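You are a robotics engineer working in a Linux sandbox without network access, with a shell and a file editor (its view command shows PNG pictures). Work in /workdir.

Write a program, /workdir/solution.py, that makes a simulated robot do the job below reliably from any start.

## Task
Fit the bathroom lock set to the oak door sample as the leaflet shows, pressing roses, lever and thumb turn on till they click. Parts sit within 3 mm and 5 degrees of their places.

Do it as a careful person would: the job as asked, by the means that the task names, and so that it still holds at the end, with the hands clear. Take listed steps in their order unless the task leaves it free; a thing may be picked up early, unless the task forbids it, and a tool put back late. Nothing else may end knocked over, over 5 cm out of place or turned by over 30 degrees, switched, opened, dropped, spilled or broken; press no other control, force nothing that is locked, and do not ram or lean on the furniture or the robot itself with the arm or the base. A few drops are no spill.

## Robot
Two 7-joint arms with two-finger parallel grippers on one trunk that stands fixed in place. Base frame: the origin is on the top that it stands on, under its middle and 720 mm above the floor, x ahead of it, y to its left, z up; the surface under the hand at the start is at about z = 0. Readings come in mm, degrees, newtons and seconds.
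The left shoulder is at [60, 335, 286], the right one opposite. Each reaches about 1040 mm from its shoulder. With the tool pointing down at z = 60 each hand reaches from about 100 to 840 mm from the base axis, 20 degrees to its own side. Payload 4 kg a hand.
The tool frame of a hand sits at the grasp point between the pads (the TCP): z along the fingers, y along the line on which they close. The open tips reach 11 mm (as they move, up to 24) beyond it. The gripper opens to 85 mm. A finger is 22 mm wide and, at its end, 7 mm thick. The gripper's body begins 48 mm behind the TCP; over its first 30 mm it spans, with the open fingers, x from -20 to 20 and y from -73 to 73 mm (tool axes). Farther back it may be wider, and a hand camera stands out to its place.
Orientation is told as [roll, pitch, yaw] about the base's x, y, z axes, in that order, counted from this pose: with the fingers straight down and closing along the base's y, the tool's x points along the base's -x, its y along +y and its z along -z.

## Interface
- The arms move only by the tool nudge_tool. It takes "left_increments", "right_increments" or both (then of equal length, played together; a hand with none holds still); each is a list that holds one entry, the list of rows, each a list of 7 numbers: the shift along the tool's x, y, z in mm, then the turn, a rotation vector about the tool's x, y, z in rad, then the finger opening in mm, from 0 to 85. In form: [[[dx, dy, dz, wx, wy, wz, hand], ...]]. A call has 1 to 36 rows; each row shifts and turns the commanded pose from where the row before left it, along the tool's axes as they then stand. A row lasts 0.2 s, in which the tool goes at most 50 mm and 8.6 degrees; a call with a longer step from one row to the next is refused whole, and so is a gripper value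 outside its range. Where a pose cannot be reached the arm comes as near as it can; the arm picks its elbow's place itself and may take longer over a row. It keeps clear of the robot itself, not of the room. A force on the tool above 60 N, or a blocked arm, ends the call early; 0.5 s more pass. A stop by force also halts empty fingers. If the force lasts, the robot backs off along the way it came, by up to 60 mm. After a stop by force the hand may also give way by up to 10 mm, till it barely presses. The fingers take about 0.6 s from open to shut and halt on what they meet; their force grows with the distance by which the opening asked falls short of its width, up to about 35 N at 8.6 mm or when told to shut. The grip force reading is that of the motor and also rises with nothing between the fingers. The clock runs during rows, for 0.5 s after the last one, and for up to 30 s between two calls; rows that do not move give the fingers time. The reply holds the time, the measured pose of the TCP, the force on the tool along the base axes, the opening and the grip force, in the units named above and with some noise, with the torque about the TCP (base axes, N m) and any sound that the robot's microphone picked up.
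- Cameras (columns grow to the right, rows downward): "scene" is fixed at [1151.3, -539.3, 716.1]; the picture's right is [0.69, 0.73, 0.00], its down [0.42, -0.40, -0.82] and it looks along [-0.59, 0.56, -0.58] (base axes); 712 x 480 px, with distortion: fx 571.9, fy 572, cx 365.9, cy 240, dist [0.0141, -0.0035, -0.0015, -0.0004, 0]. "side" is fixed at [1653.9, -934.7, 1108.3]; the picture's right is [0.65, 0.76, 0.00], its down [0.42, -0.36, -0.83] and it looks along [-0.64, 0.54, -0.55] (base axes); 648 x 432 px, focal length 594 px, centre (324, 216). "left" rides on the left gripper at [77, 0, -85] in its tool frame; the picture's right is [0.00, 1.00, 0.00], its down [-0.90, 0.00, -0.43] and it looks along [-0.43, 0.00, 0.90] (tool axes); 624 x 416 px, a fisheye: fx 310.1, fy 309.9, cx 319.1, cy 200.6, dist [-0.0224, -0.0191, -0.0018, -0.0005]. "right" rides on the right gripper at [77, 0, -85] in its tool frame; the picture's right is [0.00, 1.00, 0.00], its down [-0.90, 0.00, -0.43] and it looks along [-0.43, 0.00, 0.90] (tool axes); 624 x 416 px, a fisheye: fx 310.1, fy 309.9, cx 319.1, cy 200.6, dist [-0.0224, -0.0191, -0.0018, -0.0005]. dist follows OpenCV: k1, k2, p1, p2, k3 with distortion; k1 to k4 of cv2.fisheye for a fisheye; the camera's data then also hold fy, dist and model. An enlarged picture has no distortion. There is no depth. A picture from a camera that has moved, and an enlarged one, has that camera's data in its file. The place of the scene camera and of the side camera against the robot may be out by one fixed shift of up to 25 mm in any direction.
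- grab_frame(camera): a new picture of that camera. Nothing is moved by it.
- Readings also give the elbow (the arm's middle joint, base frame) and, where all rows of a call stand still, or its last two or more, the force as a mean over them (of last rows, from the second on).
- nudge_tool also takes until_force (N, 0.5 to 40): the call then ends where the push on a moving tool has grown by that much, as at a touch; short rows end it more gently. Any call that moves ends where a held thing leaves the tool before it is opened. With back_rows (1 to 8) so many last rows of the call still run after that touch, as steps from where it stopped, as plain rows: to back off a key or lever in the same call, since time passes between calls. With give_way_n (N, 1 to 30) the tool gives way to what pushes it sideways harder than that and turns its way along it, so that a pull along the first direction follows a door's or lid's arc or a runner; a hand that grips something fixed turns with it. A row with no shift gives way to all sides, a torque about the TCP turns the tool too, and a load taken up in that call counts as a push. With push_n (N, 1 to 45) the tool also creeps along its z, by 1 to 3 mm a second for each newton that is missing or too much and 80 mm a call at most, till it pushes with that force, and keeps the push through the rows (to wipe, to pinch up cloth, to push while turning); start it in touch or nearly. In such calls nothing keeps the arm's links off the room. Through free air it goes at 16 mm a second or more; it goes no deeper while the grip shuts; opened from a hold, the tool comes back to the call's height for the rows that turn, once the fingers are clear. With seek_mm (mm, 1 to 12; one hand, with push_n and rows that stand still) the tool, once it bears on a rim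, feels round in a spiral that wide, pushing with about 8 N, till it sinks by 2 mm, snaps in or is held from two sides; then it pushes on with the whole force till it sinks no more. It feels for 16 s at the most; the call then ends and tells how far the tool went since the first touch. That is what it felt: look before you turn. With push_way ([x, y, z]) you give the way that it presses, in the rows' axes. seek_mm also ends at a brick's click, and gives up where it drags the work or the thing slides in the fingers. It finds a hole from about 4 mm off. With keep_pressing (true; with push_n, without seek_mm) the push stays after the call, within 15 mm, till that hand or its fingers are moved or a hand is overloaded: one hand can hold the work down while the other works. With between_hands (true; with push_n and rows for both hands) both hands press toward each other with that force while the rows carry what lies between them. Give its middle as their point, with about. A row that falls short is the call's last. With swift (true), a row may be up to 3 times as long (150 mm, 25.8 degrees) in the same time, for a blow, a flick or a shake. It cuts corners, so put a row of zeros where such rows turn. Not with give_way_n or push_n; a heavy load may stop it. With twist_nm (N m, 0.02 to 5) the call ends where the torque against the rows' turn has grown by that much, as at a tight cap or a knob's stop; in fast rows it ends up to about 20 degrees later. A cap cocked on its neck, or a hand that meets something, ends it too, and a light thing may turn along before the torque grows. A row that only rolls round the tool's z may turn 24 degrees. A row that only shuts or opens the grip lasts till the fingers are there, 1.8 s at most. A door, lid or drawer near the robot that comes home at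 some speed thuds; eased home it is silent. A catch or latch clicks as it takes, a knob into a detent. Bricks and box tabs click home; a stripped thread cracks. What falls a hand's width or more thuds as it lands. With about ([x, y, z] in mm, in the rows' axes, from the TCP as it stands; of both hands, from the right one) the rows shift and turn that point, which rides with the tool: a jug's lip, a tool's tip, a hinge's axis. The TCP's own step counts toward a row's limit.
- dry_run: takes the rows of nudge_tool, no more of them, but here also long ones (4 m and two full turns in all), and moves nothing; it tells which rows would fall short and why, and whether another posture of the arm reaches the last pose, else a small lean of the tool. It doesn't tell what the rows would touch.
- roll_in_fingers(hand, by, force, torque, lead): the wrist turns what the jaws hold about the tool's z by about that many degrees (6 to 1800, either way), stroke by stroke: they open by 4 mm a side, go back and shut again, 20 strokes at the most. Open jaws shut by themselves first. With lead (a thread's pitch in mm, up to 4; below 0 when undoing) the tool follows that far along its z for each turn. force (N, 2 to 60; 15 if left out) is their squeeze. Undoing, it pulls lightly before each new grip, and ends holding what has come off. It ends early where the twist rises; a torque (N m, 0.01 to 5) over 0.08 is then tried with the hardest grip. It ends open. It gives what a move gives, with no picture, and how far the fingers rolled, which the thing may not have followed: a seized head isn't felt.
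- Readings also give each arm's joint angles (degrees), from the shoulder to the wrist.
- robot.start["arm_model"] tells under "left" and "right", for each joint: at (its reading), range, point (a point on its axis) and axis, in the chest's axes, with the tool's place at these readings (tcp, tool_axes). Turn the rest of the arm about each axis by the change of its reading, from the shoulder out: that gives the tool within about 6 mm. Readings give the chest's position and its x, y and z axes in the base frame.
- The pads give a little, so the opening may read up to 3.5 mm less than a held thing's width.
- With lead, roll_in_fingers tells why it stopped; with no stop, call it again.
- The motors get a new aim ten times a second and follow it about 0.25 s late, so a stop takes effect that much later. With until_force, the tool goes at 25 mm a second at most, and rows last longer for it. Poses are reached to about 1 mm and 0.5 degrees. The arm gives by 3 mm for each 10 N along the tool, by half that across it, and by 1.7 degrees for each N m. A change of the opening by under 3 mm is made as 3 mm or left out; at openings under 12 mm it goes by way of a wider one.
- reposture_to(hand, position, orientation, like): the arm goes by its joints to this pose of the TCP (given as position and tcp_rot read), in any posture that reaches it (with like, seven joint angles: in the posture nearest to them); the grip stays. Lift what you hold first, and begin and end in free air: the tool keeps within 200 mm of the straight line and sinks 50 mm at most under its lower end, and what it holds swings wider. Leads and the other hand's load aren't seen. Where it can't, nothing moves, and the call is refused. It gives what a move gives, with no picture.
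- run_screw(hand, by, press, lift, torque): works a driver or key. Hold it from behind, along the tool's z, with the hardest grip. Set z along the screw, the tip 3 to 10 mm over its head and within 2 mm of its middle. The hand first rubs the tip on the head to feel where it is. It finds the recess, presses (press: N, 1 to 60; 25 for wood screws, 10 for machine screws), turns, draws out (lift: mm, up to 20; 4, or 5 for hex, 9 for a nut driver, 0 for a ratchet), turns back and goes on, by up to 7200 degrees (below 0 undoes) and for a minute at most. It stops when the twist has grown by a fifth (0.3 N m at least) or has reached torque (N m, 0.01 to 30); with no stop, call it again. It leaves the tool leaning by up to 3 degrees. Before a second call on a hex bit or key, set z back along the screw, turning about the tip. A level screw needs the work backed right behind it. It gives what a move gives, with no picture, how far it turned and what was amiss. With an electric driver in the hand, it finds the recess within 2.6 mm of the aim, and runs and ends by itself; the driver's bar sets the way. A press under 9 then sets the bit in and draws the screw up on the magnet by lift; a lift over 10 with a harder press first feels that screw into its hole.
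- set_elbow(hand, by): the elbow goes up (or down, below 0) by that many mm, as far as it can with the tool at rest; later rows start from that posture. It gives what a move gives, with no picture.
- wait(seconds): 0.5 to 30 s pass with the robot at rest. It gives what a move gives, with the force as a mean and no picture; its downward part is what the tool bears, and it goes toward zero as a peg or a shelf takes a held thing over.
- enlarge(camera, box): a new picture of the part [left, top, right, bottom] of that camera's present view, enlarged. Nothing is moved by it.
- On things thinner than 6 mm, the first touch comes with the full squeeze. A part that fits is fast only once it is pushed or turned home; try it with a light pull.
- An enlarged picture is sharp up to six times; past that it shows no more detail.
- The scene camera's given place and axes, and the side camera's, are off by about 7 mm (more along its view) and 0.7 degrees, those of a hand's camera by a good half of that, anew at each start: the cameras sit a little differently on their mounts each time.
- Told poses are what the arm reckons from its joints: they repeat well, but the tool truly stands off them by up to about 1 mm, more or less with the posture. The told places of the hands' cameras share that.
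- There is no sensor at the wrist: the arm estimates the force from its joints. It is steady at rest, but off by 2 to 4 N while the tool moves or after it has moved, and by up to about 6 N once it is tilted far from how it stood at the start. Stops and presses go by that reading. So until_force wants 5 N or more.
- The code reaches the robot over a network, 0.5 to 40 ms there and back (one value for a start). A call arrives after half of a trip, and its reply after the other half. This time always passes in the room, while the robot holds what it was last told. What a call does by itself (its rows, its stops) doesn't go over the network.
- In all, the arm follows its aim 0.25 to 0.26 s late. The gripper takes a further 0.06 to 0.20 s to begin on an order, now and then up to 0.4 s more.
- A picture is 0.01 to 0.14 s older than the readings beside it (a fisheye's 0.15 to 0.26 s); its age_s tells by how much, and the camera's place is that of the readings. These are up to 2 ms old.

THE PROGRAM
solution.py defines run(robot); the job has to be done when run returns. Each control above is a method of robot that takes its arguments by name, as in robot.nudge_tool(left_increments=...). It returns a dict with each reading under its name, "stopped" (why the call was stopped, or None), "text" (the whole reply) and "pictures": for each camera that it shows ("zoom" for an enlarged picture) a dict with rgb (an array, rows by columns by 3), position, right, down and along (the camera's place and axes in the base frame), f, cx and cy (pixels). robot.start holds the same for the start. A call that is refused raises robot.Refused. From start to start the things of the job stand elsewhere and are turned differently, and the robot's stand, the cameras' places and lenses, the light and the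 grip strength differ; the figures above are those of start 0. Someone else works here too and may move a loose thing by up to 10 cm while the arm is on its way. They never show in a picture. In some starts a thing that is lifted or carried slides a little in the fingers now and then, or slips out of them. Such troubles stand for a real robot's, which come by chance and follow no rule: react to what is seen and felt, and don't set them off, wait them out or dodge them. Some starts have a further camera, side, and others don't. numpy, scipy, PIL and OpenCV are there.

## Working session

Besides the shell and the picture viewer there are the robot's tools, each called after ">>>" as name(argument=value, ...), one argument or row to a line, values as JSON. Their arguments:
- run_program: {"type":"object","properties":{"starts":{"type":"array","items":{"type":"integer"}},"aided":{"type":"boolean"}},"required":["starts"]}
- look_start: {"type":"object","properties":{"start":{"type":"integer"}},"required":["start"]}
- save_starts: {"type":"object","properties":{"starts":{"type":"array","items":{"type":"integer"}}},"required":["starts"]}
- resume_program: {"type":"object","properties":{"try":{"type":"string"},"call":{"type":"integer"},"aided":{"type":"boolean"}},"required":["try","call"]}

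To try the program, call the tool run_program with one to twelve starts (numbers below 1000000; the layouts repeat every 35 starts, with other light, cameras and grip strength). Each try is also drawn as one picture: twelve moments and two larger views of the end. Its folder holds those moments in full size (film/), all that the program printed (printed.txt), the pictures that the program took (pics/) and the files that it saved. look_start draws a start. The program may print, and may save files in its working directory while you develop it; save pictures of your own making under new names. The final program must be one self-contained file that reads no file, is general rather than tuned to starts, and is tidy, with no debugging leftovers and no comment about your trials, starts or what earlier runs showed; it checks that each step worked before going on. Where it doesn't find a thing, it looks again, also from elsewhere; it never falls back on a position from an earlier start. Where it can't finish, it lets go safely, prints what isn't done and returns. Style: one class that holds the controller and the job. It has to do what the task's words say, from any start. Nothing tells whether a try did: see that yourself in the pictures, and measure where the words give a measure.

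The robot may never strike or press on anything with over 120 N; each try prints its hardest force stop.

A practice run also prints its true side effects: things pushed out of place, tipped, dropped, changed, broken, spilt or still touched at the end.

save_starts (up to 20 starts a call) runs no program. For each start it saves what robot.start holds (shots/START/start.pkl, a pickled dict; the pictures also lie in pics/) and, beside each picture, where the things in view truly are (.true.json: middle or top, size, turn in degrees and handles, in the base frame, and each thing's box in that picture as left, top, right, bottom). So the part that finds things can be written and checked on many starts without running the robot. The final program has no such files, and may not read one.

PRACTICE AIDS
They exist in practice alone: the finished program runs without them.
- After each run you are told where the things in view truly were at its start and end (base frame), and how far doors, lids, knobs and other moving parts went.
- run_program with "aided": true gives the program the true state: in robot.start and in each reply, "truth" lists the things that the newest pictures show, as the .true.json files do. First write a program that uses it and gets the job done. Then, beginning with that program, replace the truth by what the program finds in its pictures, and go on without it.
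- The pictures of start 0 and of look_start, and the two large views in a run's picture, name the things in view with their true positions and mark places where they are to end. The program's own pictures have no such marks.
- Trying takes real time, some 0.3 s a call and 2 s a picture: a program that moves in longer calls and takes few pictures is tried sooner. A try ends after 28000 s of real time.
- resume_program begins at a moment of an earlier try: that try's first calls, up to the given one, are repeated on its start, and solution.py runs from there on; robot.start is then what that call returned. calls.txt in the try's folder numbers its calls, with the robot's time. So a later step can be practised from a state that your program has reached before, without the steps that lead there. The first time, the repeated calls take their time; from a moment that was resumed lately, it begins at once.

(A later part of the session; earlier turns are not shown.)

```bash
cd /workdir; cat src/40_parts.py src/45_grasps.py
```

```text
# ---------------------------------------------------------------- finding the loose parts

SURE, LUG_DARKNESS = 0.47, 0.25


def worktop_grid():
    return ground(*((c - h, c + h) for c, h in zip(WORKTOP.frame[:2, 3], WORKTOP.half)), 0, 3)


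def floor_at(door, points):
    """The height of what a part lies on there, the low boards aside."""
    return DOOR_TOP * (distance(DOOR.solids, moved(inv(door), points) * (1, 1, 0) + 40 * Z) < 0)


def read_metal(view, door, furniture):
    """Adds maps to the view: for steel and for brass, the evidence for and against it in each pixel.
    Pixels whose background is not plain table or board count neither way."""
    size = view.rgb.shape[1::-1]
    coarse = (size[0] // 5, size[1] // 5)
    uv = (np.dstack(np.meshgrid(*map(np.arange, coarse))) + 0.5) * size / coarse - 0.5
    eye, sights = view.camera[:3, 3], rays(view, uv.reshape(-1, 2)) @ view.camera[:3, :3].T
    spots, above = (eye + sights * (eye[2] - z) / np.maximum(-sights[:, 2:], 1e-3) for z in (6, DOOR_TOP + 9))
    on_door = floor_at(door, above) > 0
    spots[on_door] = above[on_door]
    local = moved(inv(door), spots)
    known = (distance([WORKTOP], local) < 0) | on_door
    large = [s for s in furniture if s.half.min() > 10.5 or s.half.max() > 150] + view.screens
    known[known] = ~hidden(large, spots[known], eye, -8)
    to_board = distance(BOARDS, local - 3 * Z)
    near_board = (to_board < 16) | on_door | hidden(RACKS, local, moved(inv(door), eye))
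    _, red, yellow = np.moveaxis(log_colours(view), 2, 0)

    def usual(image, where, otherwise):
        values = cv2.resize(image, coarse, interpolation=cv2.INTER_AREA).ravel()[known & where]
        return np.median(values) if len(values) > 60 else otherwise

    def spread_out(values, operation):
        return cv2.resize(operation(np.float32(values).reshape(coarse[::-1]), np.ones((3, 3))), size)

    warmth = min(usual(red + yellow, ~near_board, 0.38), usual(red + yellow, to_board < -2, 0.38))
    table = usual(yellow, ~near_board, 0.15)
    board = usual(yellow, to_board < -2, table + 0.3)
    lit = ramp(view.rgb.max(2), 40, 70)
    steel = ramp(warmth - red - yellow, 0.08, 0.21) * lit
    brass = ramp(yellow - spread_out(np.where(near_board, board, table), cv2.dilate), 0.13, 0.3) * lit
    weight = spread_out(known, cv2.erode)[..., None]
    view.metal = {name: np.uint8(255 * np.dstack([m, 1 - m]) * weight) for name, m in (('steel', steel), ('brass', brass))}
    return view


def edge_distances(view):
    """For eight directions, each pixel's distance (in quarters) from a faint and from a clear edge that runs that way."""
    if 'edges' not in view.blurs:
        image = smoothed(view, 0.5)
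        dx, dy = (cv2.Sobel(image, -1, *d) / (0.5 + image[..., :1] / 240) for d in ((1, 0), (0, 1)))
        strongest = (dx ** 2 + dy ** 2).argmax(2)[..., None]
        dx, dy = (np.take_along_axis(d, strongest, 2)[..., 0] for d in (dx, dy))
        heading = np.arctan2(dx, -dy) * 8 / np.pi
        found = [cv2.Canny(np.int16(dx), np.int16(dy), 0.7 * level, level, L2gradient=True) > 0 for level in (22, 70)]
        view.blurs['edges'] = np.array([np.dstack([
            cv2.convertScaleAbs(np.minimum(cv2.distanceTransform(np.uint8(~(edges & along)), cv2.DIST_L2, 3), 64), alpha=4)
            for edges in found]) for along in (np.abs((heading - k + 4) % 8 - 4) < 1.1 for k in range(8))])
    return view.blurs['edges']


def metal_spots(views, door, colour):
    """Patches of the worktop where the views agree on seeing that metal, the clearest first."""
    grid = moved(door, worktop_grid())
    grid[..., 2] = floor_at(door, grid)
    best = np.zeros(grid.shape[:2], np.float32)
    for height in (12, 20, 30):
        seen = np.zeros(grid.shape[:2] + (2,), np.float32)
        for view in views:
            uv = project(view, grid + height * Z)
            seen += sample(view.metal[colour], uv) / 255 * within(view, uv)[..., None]
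        best = np.maximum(best, cv2.GaussianBlur(seen[..., 0] / (seen.sum(2) + 0.3), (0, 0), 1.5))
    count, labels = cv2.connectedComponents(np.uint8(best > 0.3))
    blobs = sorted((labels == k for k in range(1, count)), key=lambda blob: -best[blob].sum())
    return [grid[blob] for blob in blobs if blob.sum() >= 8]


def aspects(model):
    """What shows of the model from all round: edge points, their tangents, face points, their normals."""
    if not hasattr(model, 'aspects'):
        k = np.arange(200) + 0.5
        sights = np.c_[np.cos(2.4 * k), np.sin(2.4 * k), 0 * k] * np.sqrt(1 - (1 - k / 100) ** 2)[:, None] + (1 - k / 100)[:, None] * Z
        tables, areas = [], []
        for sight in sights:
            p, t, _ = visible_edges(model, model.middle + 300 * sight)
            flat = model.points @ frame(0 * Z, sight, X + 0.37 * Y)[:3, :3]
            order = np.argsort(-flat[:, 2] - 2 * model.normals @ sight)
            shown = order[np.unique(np.floor(flat[order, :2] / 3.5) @ (1, 1000), return_index=True)[1]]
            edge, face = (np.linspace(0, n - 1, 90).astype(int) for n in (len(p), len(shown)))
            tables.append([p[edge], t[edge], model.points[shown[face]], model.normals[shown[face]]])
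            areas.append(len(shown))
        model.aspects = sights, np.float32(tables), np.array(areas) / max(areas)
    return model.aspects


def agreement(model, views, poses, blur):
    """How well the model in each pose agrees with the views, in edges and in colour, give or take blur mm.
    Sides that lack the colour count little against it, since they mirror the table."""
    if len(poses) > 500:
        return np.concatenate([agreement(model, views, some, blur) for some in np.array_split(poses, len(poses) // 400 + 1)])
    sights, tables, areas = aspects(model)
    middles, total = moved_by_each(poses, model.middle), np.zeros(len(poses))
    for view in views:
        to_eye = view.camera[:3, 3] - middles
        aspect = ((to_eye[:, None] @ poses[:, :3, :3])[:, 0] @ sights.T).argmax(1)
        scale = view.f / norm(to_eye.mean(0))
        to_camera = np.float32(inv(view.camera) @ poses)
        turned = (tables[aspect].reshape(len(poses), -1, 3) @ to_camera[:, :3, :3].swapaxes(1, 2)).reshape(len(poses), 4, -1, 3)
        edge, face = (turned[:, i] + to_camera[:, None, :3, 3] for i in (0, 2))
        uv, ahead, inner = (np.float32(view.centre) + np.float32(view.f) * p[..., :2] / p[..., 2:] for p in (edge, edge + turned[:, 1], face))
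        heading = np.rint(np.arctan2(ahead[..., 1] - uv[..., 1], ahead[..., 0] - uv[..., 0]) * 8 / np.pi).astype(int) % 8
        column, row = (np.clip(uv[..., i] + 0.5, 0, view.rgb.shape[1 - i] - 1).astype(int) for i in (0, 1))
        misses = np.float32(edge_distances(view)[heading, row, column]) / (4 * max(blur * scale, 1.2))
        key = model.colour, round(blur * scale / 2 + 0.5)
        if key not in view.blurs:
            view.blurs[key] = cv2.GaussianBlur(view.metal[model.colour], (0, 0), key[1])
        seen = cv2.remap(view.blurs[key], inner, None, cv2.INTER_LINEAR) / np.float32(255)
        upward = np.clip(0.25 + turned[:, 3] @ np.float32(view.camera[2, :3]), 0.1, 1)
        total += (1 / (1 + misses ** 2)).mean((1, 2)) + 0.6 * areas[aspect] * (seen[..., 0] - upward * seen[..., 1]).mean(1)
    lowest = (poses[:, 2, :3] @ model.points[::5].T).min(1) + poses[:, 2, 3]
    return total / len(views) - 0.01 * np.maximum(np.minimum(np.abs(lowest - 9), np.abs(lowest - 9 - DOOR_TOP)) - 10, 0)


def moved_by_each(poses, point):
    return poses[:, :3, :3] @ point + poses[:, :3, 3]


def likely_poses(model, views, spots, random, lean):
    """Poses over the spots that agree best with the views, climbed to from random ones, unlike each other."""
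    count = 4000
    upward = random.uniform(np.cos(np.radians(lean)), 1, count)
    angles = np.c_[random.uniform(0, 2 * np.pi, count), np.arccos(upward), random.uniform(0, 2 * np.pi, count)]
    turns = Rotation.from_euler('ZYZ', angles).as_matrix()
    middles = (spots[random.integers(len(spots), size=count)] + spots[random.integers(len(spots), size=count)]) / 2
    middles[:, 2] += random.uniform(0, 14, count) - ((model.points[::7] - model.middle) @ turns[:, 2].T).min(0)

    def as_poses():
        poses = np.tile(np.eye(4), (len(turns), 1, 1))
        poses[:, :3, :3], poses[:, :3, 3] = turns, middles - turns @ model.middle
        return poses

    best = np.argsort(-agreement(model, views, as_poses(), 6))
    for keep, blur, step in ((300, 5, 5), (200, 4, 4), (150, 3, 3), (120, 2.5, 2.5), (100, 2, 2), (80, 1.5, 1.5), (60, 1.2, 1), (40, 1, 0.7)):
        turns, middles = np.repeat(turns[best[:keep]], 12, 0), np.repeat(middles[best[:keep]], 12, 0)
        noise = random.normal(0, step, (keep, 12, 6)) * (random.random((keep, 12, 6)) < 0.5)
        noise[:, 0] = 0
        noise = noise.reshape(-1, 6)
        turns = turns @ Rotation.from_rotvec(noise[:, 3:] / model.arms).as_matrix()
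        middles = middles + noise[:, :3] * (1, 1, 0.6)
        toppled = turns[:, 2, 2] < np.cos(np.radians(min(lean + 10, 180)))
        scores = (agreement(model, views, as_poses(), blur) - toppled).reshape(keep, 12)
        best = (np.arange(keep) * 12 + scores.argmax(1))[np.argsort(-scores.max(1))]
    found = []
    for m in as_poses()[best]:
        if all(unlike(model, m, other) > 2.5 for other in found):
            found.append(m)
    return found


def unlike(model, a, b):
    """How far the model's surface in one pose stands out of the model in the other."""
    return float(np.percentile(distance(model.solids, moved(inv(a) @ b, model.points[::5])), 97))


def onto_lugs(views, rose):
    """The rose's pose turned so that its lugs lie on the darkest two spots of its underside, and how dark these are."""
    angles = np.radians(np.arange(0, 360, 2))
    rings = np.array([np.c_[r * np.cos(angles), r * np.sin(angles), z + 0 * angles] for r in (18, 19, 20) for z in (-1, -2.5, -4)])
    facing = [view for view in views if moved(inv(rose), view.camera[:3, 3])[2] < -60]
    shades = [np.log(sample(view.rgb, project(view, moved(rose, rings))).max(2) + 8.0).mean(0) for view in facing]
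    dark = np.mean([np.median(shade) - shade for shade in shades] or [0 * angles], 0)
    dark = np.mean([np.roll(dark, k) for k in range(-2, 3)], 0).reshape(2, -1)
    pairs = (dark.min(0) + dark.mean(0)) / 2
    return rose @ turn(Z, 2 * pairs.argmax()), pairs.max()


def true_side(views, rose):
    """A lying rose is upside down if its lugs show."""
    over = shift(z=9) @ turn(X, 180)
    upright = rose if rose[2, 2] > 0 else rose @ over
    flipped, dark = onto_lugs(views, upright @ over)
    return flipped if dark > LUG_DARKNESS else upright


def settle(model, views, guess, furniture=(), reaches=(4, 2, 1, 0.7)):
    """Fits the edges near the guess; gives how well the model then agrees with the views, and its pose."""
    m, match = fit_pose(model, views, guess, (5, 5, 5, 10, 10, 10), reaches, furniture)
    if model.way is Y and m[2, 2] < 0:
        m = m @ turn(Y, 180)
    if model is ROSE:
        m, match = fit_pose(model, views, true_side(views, m), (2, 2, 2, 3, 3, 0.1), reaches[1:], furniture)
    in_view = min(1, len(support(model, views, m, furniture)) / (0.25 * len(model.edges)))
    return (match * in_view + agreement(model, views, m[None], 0.8)[0]) / 2, m


def bedded(model, m, supports):
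    """The pose raised or lowered a little, so that the part rests on what is under it."""
    gap = distance(supports, moved(m, model.points[model.normals @ m[2, :3] < -0.5])).min()
    return shift(z=-gap) @ m if abs(gap) < 3.5 else m


def search(model, views, spots, random, furniture, lean=None, tries=6):
    guesses = likely_poses(model, views, spots, random, lean or model.lean)
    return max((settle(model, views, m, furniture) for m in guesses[:tries]), key=rating)


def standing(model, views, door, others, furniture):
    """The best score and pose for a spindle on end, in a hole or not. It then mirrors the table, so its outline has to tell."""
    feet = worktop_grid().reshape(-1, 3)
    for solid in sorted(FIXTURES, key=lambda s: s.frame[2, 3] + s.half[2]):
        feet[distance([solid], feet * (1, 1, 0) + solid.frame[2, 3] * Z) < 0, 2] = solid.frame[2, 3] + solid.half[2]
    for hole in (*SPINDLE_RACK.values(), *(SEATS[name] for name in SPINDLE_RACK)):
        feet[norm(feet[:, :2] - hole[:2, 3], axis=1) < 7, 2] = hole[2, 3]
    poses = np.tile(door, (len(feet), 1, 1))
    poses[:, :3, 3] = moved(door, feet)
    poses = poses[distance(others, carried(poses, [15 * Z, 60 * Z])).min(1) > 12]
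    total, count = np.zeros((2, len(poses)))
    for view in views:
        uv = project(view, carried(poses, [20 * Z, model.length * Z]))
        seen = within(view, uv).all(1)
        column, row = uv[seen].astype(int).T
        seen[seen] = (view.metal[model.colour][row, column].sum(2) > 128).all(0)
        if seen.any():
            total[seen] += agreement(model, [view], poses[seen], 2)
            count += seen
    scores, found = total / (count + 0.3), []
    for _ in range(8):
        guess = poses[scores.argmax()]
        scores[norm((poses - guess)[:, :2, 3], axis=1) < 12] = 0
        facing = clearest(views, moved(guess, 30 * Z), door) or views
        for angle in (0, 30, 60):
            m, match = fit_pose(model, views, guess @ turn(Z, angle), (3, 3, 1, 0.7, 0.7, 12), (4, 2, 1, 0.7), furniture)
            found.append(((match + agreement(model, facing, m[None], 0.8)[0]) / 2, m))
    return max(found, key=rating)


def clearest(views, point, door, count=3):
    """The views that show the surroundings of the point best."""
    ring, worth, body = point + 25 * np.array([X, -X, Y, -Y, 0 * Z]), [], placed(door, DOOR.solids)
    ring = np.r_[ring[distance(body, ring) > 8], [point]]
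    for view in views:
        uv, eye = project(view, ring), view.camera[:3, 3]
        seen = sample(view.metal['steel'], uv[None])[0].sum(1) / 255 * within(view, uv, 20) * ~hidden(body, ring, eye)
        worth.append(seen.mean() ** 2 * min(1.3, view.f / norm(point - eye)))
    return [views[k] for k in np.argsort(worth)[::-1][:count] if worth[k] > max(0.12, 0.35 * max(worth))]


def solids_of(parts):
    return [s for name, m in parts.items() for s in placed(m, shape_of(name).solids)]


def unclaimed(patch, parts):
    return patch[np.min([distance(solids_of(parts), patch + z * Z) for z in (10, 25, 45)], 0) > 10]


def identify(names, known, views, door, furniture, random, tumbled):
    """Poses for the named parts. Distinctive shapes go first; each takes the patches that it explains."""
    patches = {colour: metal_spots(views, door, colour) for colour in ('steel', 'brass')}
    found, tried = dict(known), {}
    for name in sorted(names, key=lambda n: (n in SPINDLE_RACK, n == 'thumb turn', n == 'lever', n == 'latch')):
        model, best = shape_of(name), (SURE, None)
        for k, patch in enumerate(patches[model.colour]):
            patch = unclaimed(patch, found)
            seen_by = clearest(views, patch.mean(0) + 15 * Z, door) if len(patch) > len(model.points) / 18 else None
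            if not seen_by:
                continue
            key = id(model), k, len(patch)
            if key not in tried:
                leans = {model.lean, 180 if tumbled else model.lean}
                score, m = max((search(model, seen_by, patch, random, furniture, lean, 4) for lean in leans), key=rating)
                covered = np.min([distance(placed(m, model.solids), patch + z * Z) for z in (10, 25)], 0) < 12
                tried[key] = score - 0.15 * (1 - covered.mean()), m
            points = moved(tried[key][1], model.points)
            if max((distance(solids_of(found), points) < 1).mean(), (distance(furniture, points) < -1.5).mean()) < 0.25:
                best = max(best, tried[key], key=rating)
        if best[1] is not None:
            found[name] = best[1]
    return found


# ---------------------------------------------------------------- grasps (tool poses in a part's axes)

Grasp = namedtuple('Grasp', 'pose width cost fits point closing')


def around(axis, vector, step=15):
    return [moved(turn(axis, a), vector) for a in range(0, 180, step)]


def from_above(point, closing, width, depth, tilts, cost=0.0):
    """Grasps both ways round and tilted about the closing line, with the fingers' lowest corner depth below the point."""
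    for way, tilt in product((1, -1), sorted({k * t for t in tilts for k in (1, -1)})):
        angle = np.radians(abs(tilt))
        beyond = (depth - 11 * np.sin(angle)) / np.cos(angle)
        m = frame(point, -Z, way * closing) @ turn(Y, tilt) @ shift(z=beyond - tip_reach(width))
        yield Grasp(m, width, cost + abs(tilt) / 14, True, point, closing)


def pads_only(name, grasp):
    """Whether the hand keeps clear of the part, but for its pads."""
    gap = grasp.width + 4
    points = hand_skin(gap) + (tip_reach(grasp.width) - tip_reach(gap)) * Z
    return distance(shape_of(name).solids, moved(grasp.pose, points)).min() > 1.2


@lru_cache
def fitting_grasps(name):
    """The grasps in which a part can be put into its seat."""
    if name in TUBES:
        grasps = [g._replace(cost=g.cost + 1.5 * (g.pose[1, 0] > 0))
                  for y in (17, 20, 24) for g in from_above(y * Y, X, 20, 6.5, (0, 10, 20), (y - 17) / 5)]
    elif name in SPINDLE_RACK:
        width, _, length = 2 * shape_of(name).solids[0].half
        grasps = [g for closing in (X, Y) for g in from_above((length - 7) * Z, closing, int(width), 6.5, (0, 12, 24))]
    elif name == 'lever':
        grasps = from_above((0, 8, 40.5), X, 19, 12.5, (0, 10))
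    elif name == 'thumb turn':
        grasps = from_above(26 * Z, X, 9, 6, (0, 10))
    else:
        grasps = [g for closing in around(Z, X) for g in from_above(4.5 * Z, closing, 52, 3.2, (0, 10, 19))]
    return [g for g in grasps if pads_only(name, g)]


def pinch_lines(name):
    """Middle, direction and length of lines along which a part can be pinched, and how poor a hold that is."""
    if name in TUBES:
        plate = int(2 * shape_of(name).solids[1].half[0])
        lines = [(y * Y, way, width, abs(y - 35) / 30) for y in (20, 35, 50, 66) for way, width in ((X, 20), (Z, 16))]
        return lines + [(1.5 * Y, X, plate, 3)] + [(35.5 * Y, Y, 75, 2)] * (name == 'bolt')
    if name in SPINDLE_RACK:
        width, _, length = 2 * shape_of(name).solids[0].half
        return [(share * length * Z, way, int(width), 0) for share in (0.15, 0.35, 0.5, 0.65, 0.85) for way in (X, Y)]
    if name == 'lever':
        return ([((0, y, 40.5), way, 19, abs(y - 60) / 25) for y in range(18, 110, 15) for way in around(Y, X, 10)]
                + [(16 * Z, way, 21, 2.5) for way in around(Z, X, 10)])
    if name == 'thumb turn':
        return ([(23 * Z, Y, 36, 0), (26 * Z, X, 9, 1), (16.5 * Z, Z, 32, 2)]
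                + [(z * Z, way, 23, 1) for z in (7, 11) for way in around(Z, X, 10)])
    return [(4 * Z, way, 52, 0) for way in around(Z, X)]


def rough_grasps(name, part, random, count):
    """Grasps that serve only to lift a part that lies in the given pose. A bar with flat sides
    rocks into line with the pads, so they may close more level than it lies."""
    down = -part[2, :3]
    lines = [entry for entry in pinch_lines(name) if abs(entry[1] @ down) < 0.4]
    odds = np.array([np.exp(-5 * abs(closing @ down)) for _, closing, _, _ in lines])
    for k in random.choice(len(lines), count, p=odds / odds.sum()) if lines else ():
        point, closing, width, cost = lines[k]
        lean, depth, side = random.uniform(-55, 55), random.uniform(0.5, min(1 + width / 2, 8)), random.triangular(-8, 0, 8)
        pads = unit(closing - (name in SPINDLE_RACK) * (closing @ down) * down) * random.choice((1, -1))
        m = frame(point, down - (pads @ down) * pads, pads) @ turn(Y, lean) @ shift(side, 0, depth - tip_reach(width))
        yield Grasp(m, width, cost + abs(lean) / 25 + 5 / (depth + 1) + abs(side) / 8 - 0.6, False, point, closing)


def clamped(part, grasp):
    """The part's pose in the tool's axes once the pads have centred it and set its pinched faces square."""
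    point, closing = moved(part, grasp.point), part[:3, :3] @ grasp.closing
    rock = np.degrees(np.cross(closing * np.sign(closing[1]), Y))
    return pose(point * (1, 0, 1)) @ twist(np.r_[0, 0, 0, rock]) @ pose(-point) @ part


def hand_gap(tools, gap, solids):
    """For each tool pose, how far a hand with that finger gap keeps from the solids."""
    points = hand_skin(round(gap))
    coarse = 3.0 * (points[:, 2] < tip_reach(round(gap)) - 26)
    return np.concatenate([(clearance(solids, carried(some, points), 16) - coarse).min(1)
                           for some in np.array_split(tools, len(tools) // 100 + 1)])


def spread_for(width, play):
    return min(width + 2 * play, OPEN)


def approach_room(tool, width, obstacles, margin):
    """The widest opening with which the hand gets to the tool pose, and the room that it has; or None."""
    if hand_gap(tool[None], width, obstacles + [TABLE])[0] > margin:
        for play in (9, 6, 4, 2.5)[:3 if margin > 1 else 4]:
            way_in = np.array([tool @ shift(z=-back) for back in (0, 8, 20, 50)])
            if hand_gap(way_in, spread_for(width, play), obstacles + [TABLE]).min() > margin:
                return spread_for(width, play), hand_gap(way_in[1:], spread_for(width, play), obstacles).min()
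    return None


def takeovers(name, grip, width):
    """The fitting grasps that a second hand can take while the first holds the part in that grip:
    each with its cost and with the symmetry that it goes by."""
    giver = placed(grip, fingers(round(width)) + fingers(min(round(width) + 14, OPEN)) + PALM)
    found = []
    for symmetry, g in product(shape_of(name).symmetries, fitting_grasps(name)):
        tool = symmetry @ g.pose
        if tool[:3, 2] @ grip[:3, 2] > 0.75:
            continue
        room = hand_gap(tool[None], g.width, giver)[0]
        if room > 2:
            way_in = np.array([tool @ shift(z=-back) for back in (0, 12, 30)])
            way_out = np.array([grip @ shift(z=-back) for back in (12, 30)])
            room = min(room, hand_gap(way_in, spread_for(g.width, 6), giver).min(),
                       hand_gap(way_out, spread_for(width, 7), placed(tool, fingers(g.width) + PALM)).min())
        if room > 2:
            found.append((g.cost + 2 * ramp(room, 8, 2), symmetry, g))
    return sorted(found, key=rating)


def suits_fitting(name, grip, width):
    """Whether the part can be put in and pressed home from this grip."""
    off_axis = norm(moved(grip, tip_reach(width) * Z)[:2])
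    return width == fitting_grasps(name)[0].width and grip[2, 2] < -0.85 and (name in TUBES or off_axis < 16)
```

```bash
cd /workdir; cat src/50_robot.py src/60_look.py
```

```text
# ---------------------------------------------------------------- the controller and the job

HANDS = ('left', 'right')
OTHER = dict(zip(HANDS, HANDS[::-1]))
CLUTTER, LIFT, LOOK_FROM, STANDOFF, HOVER, RELEASE = 45.0, 100.0, 100.0, 55.0, 10.0, 12.0
TOUCH, FLUSH, RUN_UP = 7.0, 5.0, 15.0
HANDOVER, RELAY = 6.0, 14.0
SURVEY = np.array([(-280, -90, 10), (-260, 160, 10), (20, 190, 10), (20, -130, 10), (310, -110, 10), (330, 70, 10)])
BEHIND = box((-900, -190), (-900, 900), (-700, 1500))


class Setback(Exception):
    """A step did not work out."""


class Refusal(Setback):
    """A move cannot be made; the robot has not stirred."""


class LockFitter:
    def __init__(self, robot):
        self.robot, self.now = robot, robot.start
        self.random = np.random.default_rng(0)
        self.chains = {h: arm_chain(self.now['arm_model'][h], self.now['chest position']) for h in HANDS}
        self.cameras = {name: as_view(p, told_camera(p)) for name, p in self.now['pictures'].items()}
        self.mounts = {h: inv(self.tool(h)) @ self.cameras[h].camera for h in HANDS}
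        self.fixes = {name: np.eye(4) for name in self.cameras}
        self.aims = {h: self.tool(h) for h in HANDS}
        self.openings = {h: OPEN for h in HANDS}
        self.loads = {h: None for h in HANDS}
        self.margin = 50.0
        self.sounds = []
        self.door = self.leaflet = None
        self.scene_agrees, self.surveys, self.pushes = False, 0, 0
        self.parts, self.fitted, self.home, self.picks = {}, [], set(), []

    # ------------------------------------------------------------ readings

    def call(self, control, **arguments):
        try:
            reply = getattr(self.robot, control)(**arguments)
        except self.robot.Refused as refusal:
            raise Refusal(f'{control} was refused: {refusal}')
        if 'left_position' in reply:
            self.now = reply
        if reply.get('heard'):
            self.sounds.append(str(reply['heard']))
        for hand, load in self.loads.items():
            if load and (self.gap(hand) < 2 or f'{hand} hand): the held thing left' in str(reply.get('stopped'))):
                self.lose(hand)
        return reply

    def lose(self, hand):
        """A part has left the fingers: it is in its seat, or back where it lay, or else has to be looked for."""
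        name = self.loads[hand].name
        lain = self.parts[name]
        self.parts[name], self.loads[hand] = self.load_pose(hand), None
        self.aims = {h: self.tool(h) for h in HANDS}
        if not self.at_seat(name):
            if norm((self.parts.pop(name) - lain)[:2, 3]) < 15 and lain[2, 3] < DOOR_TOP:
                self.parts[name] = lain
        raise Setback(f'the {name} has slipped out of the fingers')

    def tool(self, hand):
        axes = Rotation.from_euler('xyz', self.now[hand + '_tcp_rot'], degrees=True).as_matrix()
        return pose(self.now[hand + '_position'], axes) @ DOWN

    def joints(self, hand):
        return np.array(self.now[hand + '_joint angles'], float)

    def gap(self, hand):
        return self.now[hand + '_finger_gap']

    def click(self):
        return any('snap' in sound for sound in self.sounds)

    # ------------------------------------------------------------ what is in the way

    def furniture(self):
        leaflet = placed(self.door, [LEAFLET_ZONE]) if self.leaflet is None else placed(self.leaflet, LEAFLET.solids)
        return placed(self.door, FIXTURES + LADDER) + leaflet + MAST + [BEHIND]

    def things(self, *without):
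        held = [load.name for load in self.loads.values() if load]
        return solids_of({name: m for name, m in self.parts.items() if name not in (*without, *held)})

    def columns(self):
        """The arms' bases, generously."""
        feet = [self.chains[hand].points[0] * (1, 1, 0) - 6 * X for hand in HANDS]
        return [rod(foot - 20 * Z, foot + 340 * Z, 66) for foot in feet]

    def arm_solids(self, hand, q=None, bare=False):
        """An arm with its column, hand and load, as it stands or in the posture q."""
        tools, points, axes = forward(self.chains[hand], np.array([self.joints(hand) if q is None else q]))
        nodes, load = spine(points, axes)[0], self.loads[hand]
        solids = placed(tools[0], fingers(round(self.gap(hand))) + PALM)
        solids += placed(tools[0] @ load.pose, shape_of(load.name).solids) if load and not bare else []
        for link in (0, 1, 3, 4, 6, 7, 9):
            a, b, radius = nodes[link], nodes[link + 1], SPINE_RADII[link]
            solids.append(rod(a - radius * unit(b - a), b + radius * unit(b - a), radius, radius - 5))
        return solids

    def arm_room(self, hand, q, other):
        """How far the links keep from the surroundings, the other arm and their own hand."""
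        tools, points, axes = forward(self.chains[hand], q)
        centres, radii = arm_balls(points, axes)
        room = np.minimum(clearance(self.furniture() + other, centres, 130), centres[..., 2] - CLUTTER) - radii
        column = points[:, 1, None] * np.c_[np.ones((5, 2)), np.linspace(0.2, 1, 5)]
        own = np.concatenate([column, centres[:, :8]], 1)
        palm = carried(tools, [(0, 0, -30), (30, 0, -110), (0, 0, -190), (0, 0, -300)])
        return np.minimum(room.min(1), norm(own[:, :, None] - palm[:, None], axis=3).min((1, 2)) - 125)

    def hand_room(self, hand, tools, other):
        """How far the hand and its load keep from everything, loose things on the table included."""
        cover, load = hand_balls(round(self.gap(hand))), self.loads[hand]
        if load:
            cover = np.concatenate([cover, balls(placed(load.pose, shape_of(load.name).solids), 20)])
        centres = carried(tools, cover[:, :3])
        room = np.minimum(clearance(self.furniture() + self.things() + other, centres, 110), centres[..., 2] - CLUTTER)
        return (room - cover[:, 3]).min(1)

    def peril(self, hand, tools):
        """A cost for carrying the load high or near the table's edge, and a rose on its edge, on which it would roll away."""
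        load = self.loads[hand]
        if not load:
            return np.zeros(len(tools))
        poses = inv(self.door) @ tools @ load.pose
        inside = (WORKTOP.half - np.abs(poses[:, :3, 3] - WORKTOP.frame[:3, 3]))[:, :2].min(1)
        tilt = np.degrees(np.arccos(np.minimum(np.abs(poses[:, 2, 2]), 1))) * load.name.endswith('rose')
        return poses[:, 2, 3] / 200 + 3 * ramp(inside, 280, 80) + tilt / 12

    def room(self, hand, q):
        other = self.arm_solids(OTHER[hand])
        tools = forward(self.chains[hand], q)[0]
        return np.c_[self.arm_room(hand, q, other), self.hand_room(hand, tools, other)]

    # ------------------------------------------------------------ moving

    def postures(self, hand, goals, other=None):
        """The best posture for each tool pose, and its cost (infinite where there is none)."""
        chain, now = self.chains[hand], self.joints(hand)
        starts = seeds(chain, goals, now)
        q, reached = inverse(chain, np.repeat(goals, starts.shape[1], 0), starts.reshape(-1, 7))
        cost = np.full(len(q), np.inf)
        if reached.any():
            found = q[reached]
            room = self.arm_room(hand, found, self.arm_solids(OTHER[hand]) if other is None else other)
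            effort = strain(chain, found) + np.abs(found - now).max(1) / 150 + ramp(room, 45, 15)
            cost[reached] = np.where(room > 15, effort, np.inf)
        pick = np.arange(len(goals)) * starts.shape[1] + cost.reshape(len(goals), -1).argmin(1)
        return q[pick], cost[pick]

    def detour(self, hand, q):
        """A cost for a posture whose straight way leads through the other arm or the furniture."""
        return 2 * ramp(self.room(hand, np.linspace(self.joints(hand), q, 9)[1:-1]).min(), 10, -60)

    def route(self, hand, goal, margin, retreat, daring):
        """Postures that lead to the goal along straight lines in joint space, or None. From tight
        ends the way has to gain room by retreat mm for each degree, until it has the margin.
        The load's peril may exceed that at the ends by daring."""
        chain, start = self.chains[hand], self.joints(hand)
        ends = np.array([start, goal])
        at_ends = self.room(hand, ends) - 4
        peril = self.peril(hand, forward(chain, ends)[0]).max() + daring

        def free(q):
            needed = (at_ends + retreat * np.abs(q[:, None] - ends).max(2)[..., None]).min(1)
            return (self.room(hand, q) >= np.minimum(needed, margin)).all(1) & (self.peril(hand, forward(chain, q)[0]) < peril)

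        def linked(a, b):
            count = int(np.abs(b - a) @ (0.4, 0.4, 0.3, 0.35, 0.2, 0.2, 0.1)) + 2
            way = a + np.r_[1:count, 0.25, 0.5, count - 0.5, count - 0.25][:, None] / count * (b - a)
            return free(way[::4]).all() and free(way).all()

        if linked(start, goal):
            return [goal]
        from_start, to_goal = [], []
        for spread in (8, 16, 28, 45):
            vias = start + self.random.uniform(0, 1, (200, 1)) * (goal - start) + self.random.normal(0, spread, (200, 7))
            vias = vias[(limit_room(chain, vias).min(1) > 8) & (strain(chain, vias) < 6)]
            vias = vias[free(vias)] if len(vias) else vias
            for via in sorted(vias, key=lambda v: norm(v - ends, axis=1).sum())[:30]:
                first, second = linked(start, via), linked(via, goal)
                if first and second:
                    return [via, goal]
                from_start += [via] * bool(first)
                to_goal += [via] * bool(second)
            for a, b in sorted(product(from_start, to_goal), key=lambda pair: norm(pair[0] - pair[1]))[:25]:
                if linked(a, b):
                    return [a, b, goal]
        return None

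    def swing(self, hand, q, goal=None):
        """Goes straight in joint space, in as many pieces as the robot's own limits for that ask."""
        way = np.linspace(self.joints(hand), q, 21)
        tools = forward(self.chains[hand], way)[0]
        track, goal = tools[:, :3, 3], tools[-1] if goal is None else goal
        if min(track[[0, -1], 2]) - track[:, 2].min() < 35 and norm(track - np.linspace(track[0], track[-1], 21), axis=1).max() < 150:
            try:
                reply = self.call('reposture_to', hand=hand, position=goal[:3, 3].tolist(), like=q.tolist(),
                                  orientation=euler_angles(goal @ DOWN))
            except Refusal:
                if np.abs(way[-1] - way[0]).max() < 15:
                    return self.move(hand, tools[10], goal)
            else:
                self.aims[hand] = goal
                return self.arrive(hand, reply)
        self.swing(hand, way[10])
        self.swing(hand, q, goal)

    def arrive(self, hand, reply):
        """Checks a move through free air, and keeps the reckoned commanded pose true."""
        off = untwist(inv(self.aims[hand]) @ self.tool(hand))
        close = not reply['stopped'] and norm(off[:3]) < 2.5 and norm(off[3:]) < 1.5
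        self.aims[hand] = self.aims[hand] @ twist(0.3 * off) if close else self.tool(hand)
        if reply['stopped'] or norm(off[:3]) > 25 or norm(off[3:]) > 6:
            raise Setback(f"the {hand} hand did not arrive: {reply['stopped'] or 'it fell short'}")
        return close

    def travel(self, hand, q, goal=None):
        for demands in ((self.margin, 0.5, 0.8), (self.margin, 0.5, 3), (12, 0.1, np.inf)):
            if way := self.route(hand, q, *demands):
                for via in way[:-1]:
                    self.swing(hand, via)
                return self.swing(hand, q, goal)
        raise Refusal(f'the {hand} arm finds no free way')

    def rows(self, hand, goals, step=45.0, **options):
        """One nudge_tool call that runs straight from goal to goal."""
        poses = [self.aims[hand]]
        for goal in goals:
            poses += between(poses[-1], goal, max(step, norm(goal[:3, 3] - poses[-1][:3, 3]) * len(goals) / 34))
        steps = [untwist(inv(a) @ b) for a, b in zip(poses, poses[1:])]
        table = [[*s[:3].tolist(), *np.radians(s[3:]).tolist(), float(self.openings[hand])] for s in steps]
        self.aims[hand] = poses[-1]
        return self.call('nudge_tool', **{hand + '_increments': [table]}, **options)

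    def move(self, hand, *goals, step=40.0):
        if not self.arrive(hand, self.rows(hand, goals, step)):
            self.arrive(hand, self.rows(hand, goals[-1:], step))

    def feel(self, hand, goal, force, step=4.0):
        """Moves until the push has grown by the force, and tells whether it did."""
        start = self.aims[hand]
        touched = bool(self.rows(hand, [goal], step, until_force=force)['stopped'])
        if touched:
            way = goal[:3, 3] - start[:3, 3]
            share = (self.tool(hand) - start)[:3, 3] @ way / (way @ way)
            self.aims[hand] = pose(share * way) @ start @ twist(np.r_[0, 0, 0, share * untwist(inv(start) @ goal)[3:]])
        return touched

    def probe(self, hand, goal, near=2.0):
        """Feels its way to the goal, and tells how far it stays short. The force reading wavers,
        so a stop that is not near the goal counts only if the hand stops there again."""
        left = np.inf
        while self.feel(hand, goal, TOUCH):
            before, left = left, apart(self.tool(hand), goal)[0]
            if left < near or left > before - 1.2 or self.click():
                return left
        return 0.0

    def jaws(self, hand, opening):
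        self.openings[hand] = min(opening, OPEN)
        self.rows(hand, [self.aims[hand]])
        return self.gap(hand)

    def rest_posture(self, hand):
        """Folded back over its own shoulder, or as near to that as the surroundings allow."""
        q = np.tile([0.0, -20, 0, 104, 0, 96, np.clip(self.joints(hand)[6], -90, 90)], (5, 1))
        q[:, 0] = np.arange(0, 50, 10) * (1 if hand == 'left' else -1)
        room = np.minimum(self.arm_room(hand, q, []), self.hand_room(hand, forward(self.chains[hand], q)[0], []))
        return q[np.minimum(room, 35).argmax()]

    def rest(self, hand):
        q = self.rest_posture(hand)
        if np.abs(q - self.joints(hand))[:6].max() > 12:
            self.travel(hand, q)

    # ------------------------------------------------------------ looking

    def camera_pose(self, camera):
        told = self.tool(camera) @ self.mounts[camera] if camera in HANDS else self.cameras[camera].camera
        return told @ self.fixes[camera]

    def photo(self, camera, point, radius):
        """An enlarged picture of a ball round the point."""
        whole = self.cameras[camera]
        local = moved(inv(self.camera_pose(camera)), point)
        middle, size = pixels(whole, local), np.array(whole.rgb.shape[1::-1])
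        if local[2] < 20 or not within(whole, middle, -40):
            raise Setback(f'the {camera} camera does not face that way')
        half = max(whole.f * np.arctan(radius / norm(local)), 45)
        low, high = np.clip(middle - half, 0, size - 60), np.clip(middle + half, 60, size)
        if camera in HANDS:
            self.call('wait', seconds=0.5)
        picture = self.call('enlarge', camera=camera, box=[int(v) for v in (*low, *high)])['pictures']['zoom']
        view = as_view(picture, told_camera(picture) @ self.fixes[camera])
        view.name, view.slack = camera, 0.4 if camera in HANDS else 2.5
        view.screens = self.columns()
        for hand in HANDS:
            own = placed(self.tool(hand), fingers(round(self.gap(hand))))
            view.screens += own if hand == camera else self.arm_solids(hand, bare=True)
        return view

    def viewpoints(self, hand, point, distances, leans, earlier=(), roll=0, without=(), along=None, keep_clear=(), targets=None):
        """Costs, postures and tool poses for a clear look at the targets round the point: from another side than the
        earlier views, with the wrist rolled against theirs, and along a given line, as far as these are asked for."""
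        sights = [moved(turn(Z, a + 7 * lean) @ turn(Y, lean), -Z) for lean in leans for a in range(0, 360, 45 if lean else 360)]
        eyes = np.array([point - d * s for s in sights for d in distances])
        targets = point + 22 * np.array([X, -X, Y, -Y, 0.3 * Z]) if targets is None else targets
        other = self.arm_solids(OTHER[hand]) + list(keep_clear)
        blockers = self.furniture() + self.things(*without) + self.arm_solids(OTHER[hand], bare=True)
        targets = np.r_[targets[distance(blockers, targets) > 1], [point]]
        blind = np.array([6 * hidden(blockers, targets, eye).mean() for eye in eyes])
        for view in earlier:
            blind += 6 * ramp(unit(point - eyes) @ unit(point - view.camera[:3, 3]), np.cos(0.7), np.cos(0.35))
        if along is not None:
            blind += 6 * (1 - np.abs(unit(point - eyes) @ along))
        mount = self.mounts[hand] @ self.fixes[hand]
        tools = np.array([frame(eye, point - eye, X + 0.1 * Y) @ turn(Z, a) @ turn(X, -11) @ inv(mount)
                          for eye in eyes for a in range(0, 360, 45)])
        behind_fingers = hidden(fingers(round(self.gap(hand))), carried(inv(tools), targets).reshape(-1, 3), mount[:3, 3])
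        cost = np.repeat(blind, 8) + 12 * behind_fingers.reshape(len(tools), -1).mean(1)
        for view in earlier:
            cost += roll * np.clip((tools @ mount)[:, :3, 0] @ view.camera[:3, 0], 0.3, 1)
        usable = self.hand_room(hand, tools, other) > self.margin
        if not usable.any():
            return []
        q, effort = self.postures(hand, tools[usable], other)
        best = sorted(zip(effort + cost[usable], q, tools[usable]), key=rating)[:40]
        return [(cost + self.detour(hand, q), q, tool) for cost, q, tool in best if np.isfinite(cost)]

    def face(self, hand, point, distances, leans, **wishes):
        for _, q, tool in sorted(self.viewpoints(hand, point, distances, leans, **wishes), key=rating)[:8]:
            with suppress(Refusal):
                return self.travel(hand, q, tool)
        raise Setback(f'the {hand} hand finds no place to look from')

    def look(self, hand, point, radius, distances, leans, **wishes):
        self.face(hand, point, distances, leans, **wishes)
        return self.photo(hand, point, radius)

    def find_door(self):
        """Finds the door sample roughly from afar, and confirms it with a hand's camera."""
        views = list(self.cameras.values())
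        for hand in ('right', 'left', 'right'):
            self.door = find_station(views)
            self.parts = {name: self.door @ m for name, m in SPINDLE_RACK.items()}
            view = self.look(hand, moved(self.door, (0, 40, 40)), 380, (400, 450), (0, 20, 35))
            door, match = fit_pose(STATION, [view], find_station([view], self.door), (9, 9, 4, 0.5, 0.5, 2), (12, 6, 3, 2))
            if match > 0.3:
                self.door = door
                return view
            self.rest(hand)
            pictures = {name: self.call('grab_frame', camera=name)['pictures'][name] for name in self.cameras}
            views = [view] + [as_view(p, told_camera(p)) for p in pictures.values()]
        raise Setback('the door sample is nowhere to be seen')

    def calibrate(self, hand, views):
        """Finds how the hand's camera really sits, from looks at the door with the wrist turned."""
        self.rest(OTHER[hand])
        own = []
        for leans in ((0, 15), (40,), (30, 45), (20, 40)):
            own.append(self.look(hand, moved(self.door, (0, 50, 55)), 135, (250, 290), leans, earlier=own, roll=4))
        views += own
        door = shift(*self.door[:2, 3]) @ turn(Z, heading_of(self.door))

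        def place(x, view):
            return inv(view.camera @ twist(x[6:12] if view.name == 'left' else x[12:])) @ door @ twist(x[:6])

        x, match = fit(STATION, views, place, [6, 6, 0.7, 0.1, 0.1, 1.5] + 2 * [4, 4, 4, 0.5, 0.5, 0.5], (10, 6, 3, 1.5, 1, 0.7))
        if match < 0.25:
            raise Setback(f'the {hand} camera does not agree with itself')
        self.door = door @ twist(x[:6])
        for name, fix in zip(HANDS, (twist(x[6:12]), twist(x[12:]))):
            self.fixes[name] = self.fixes[name] @ fix
            for view in views:
                view.camera = view.camera @ fix if view.name == name else view.camera
        return match
```

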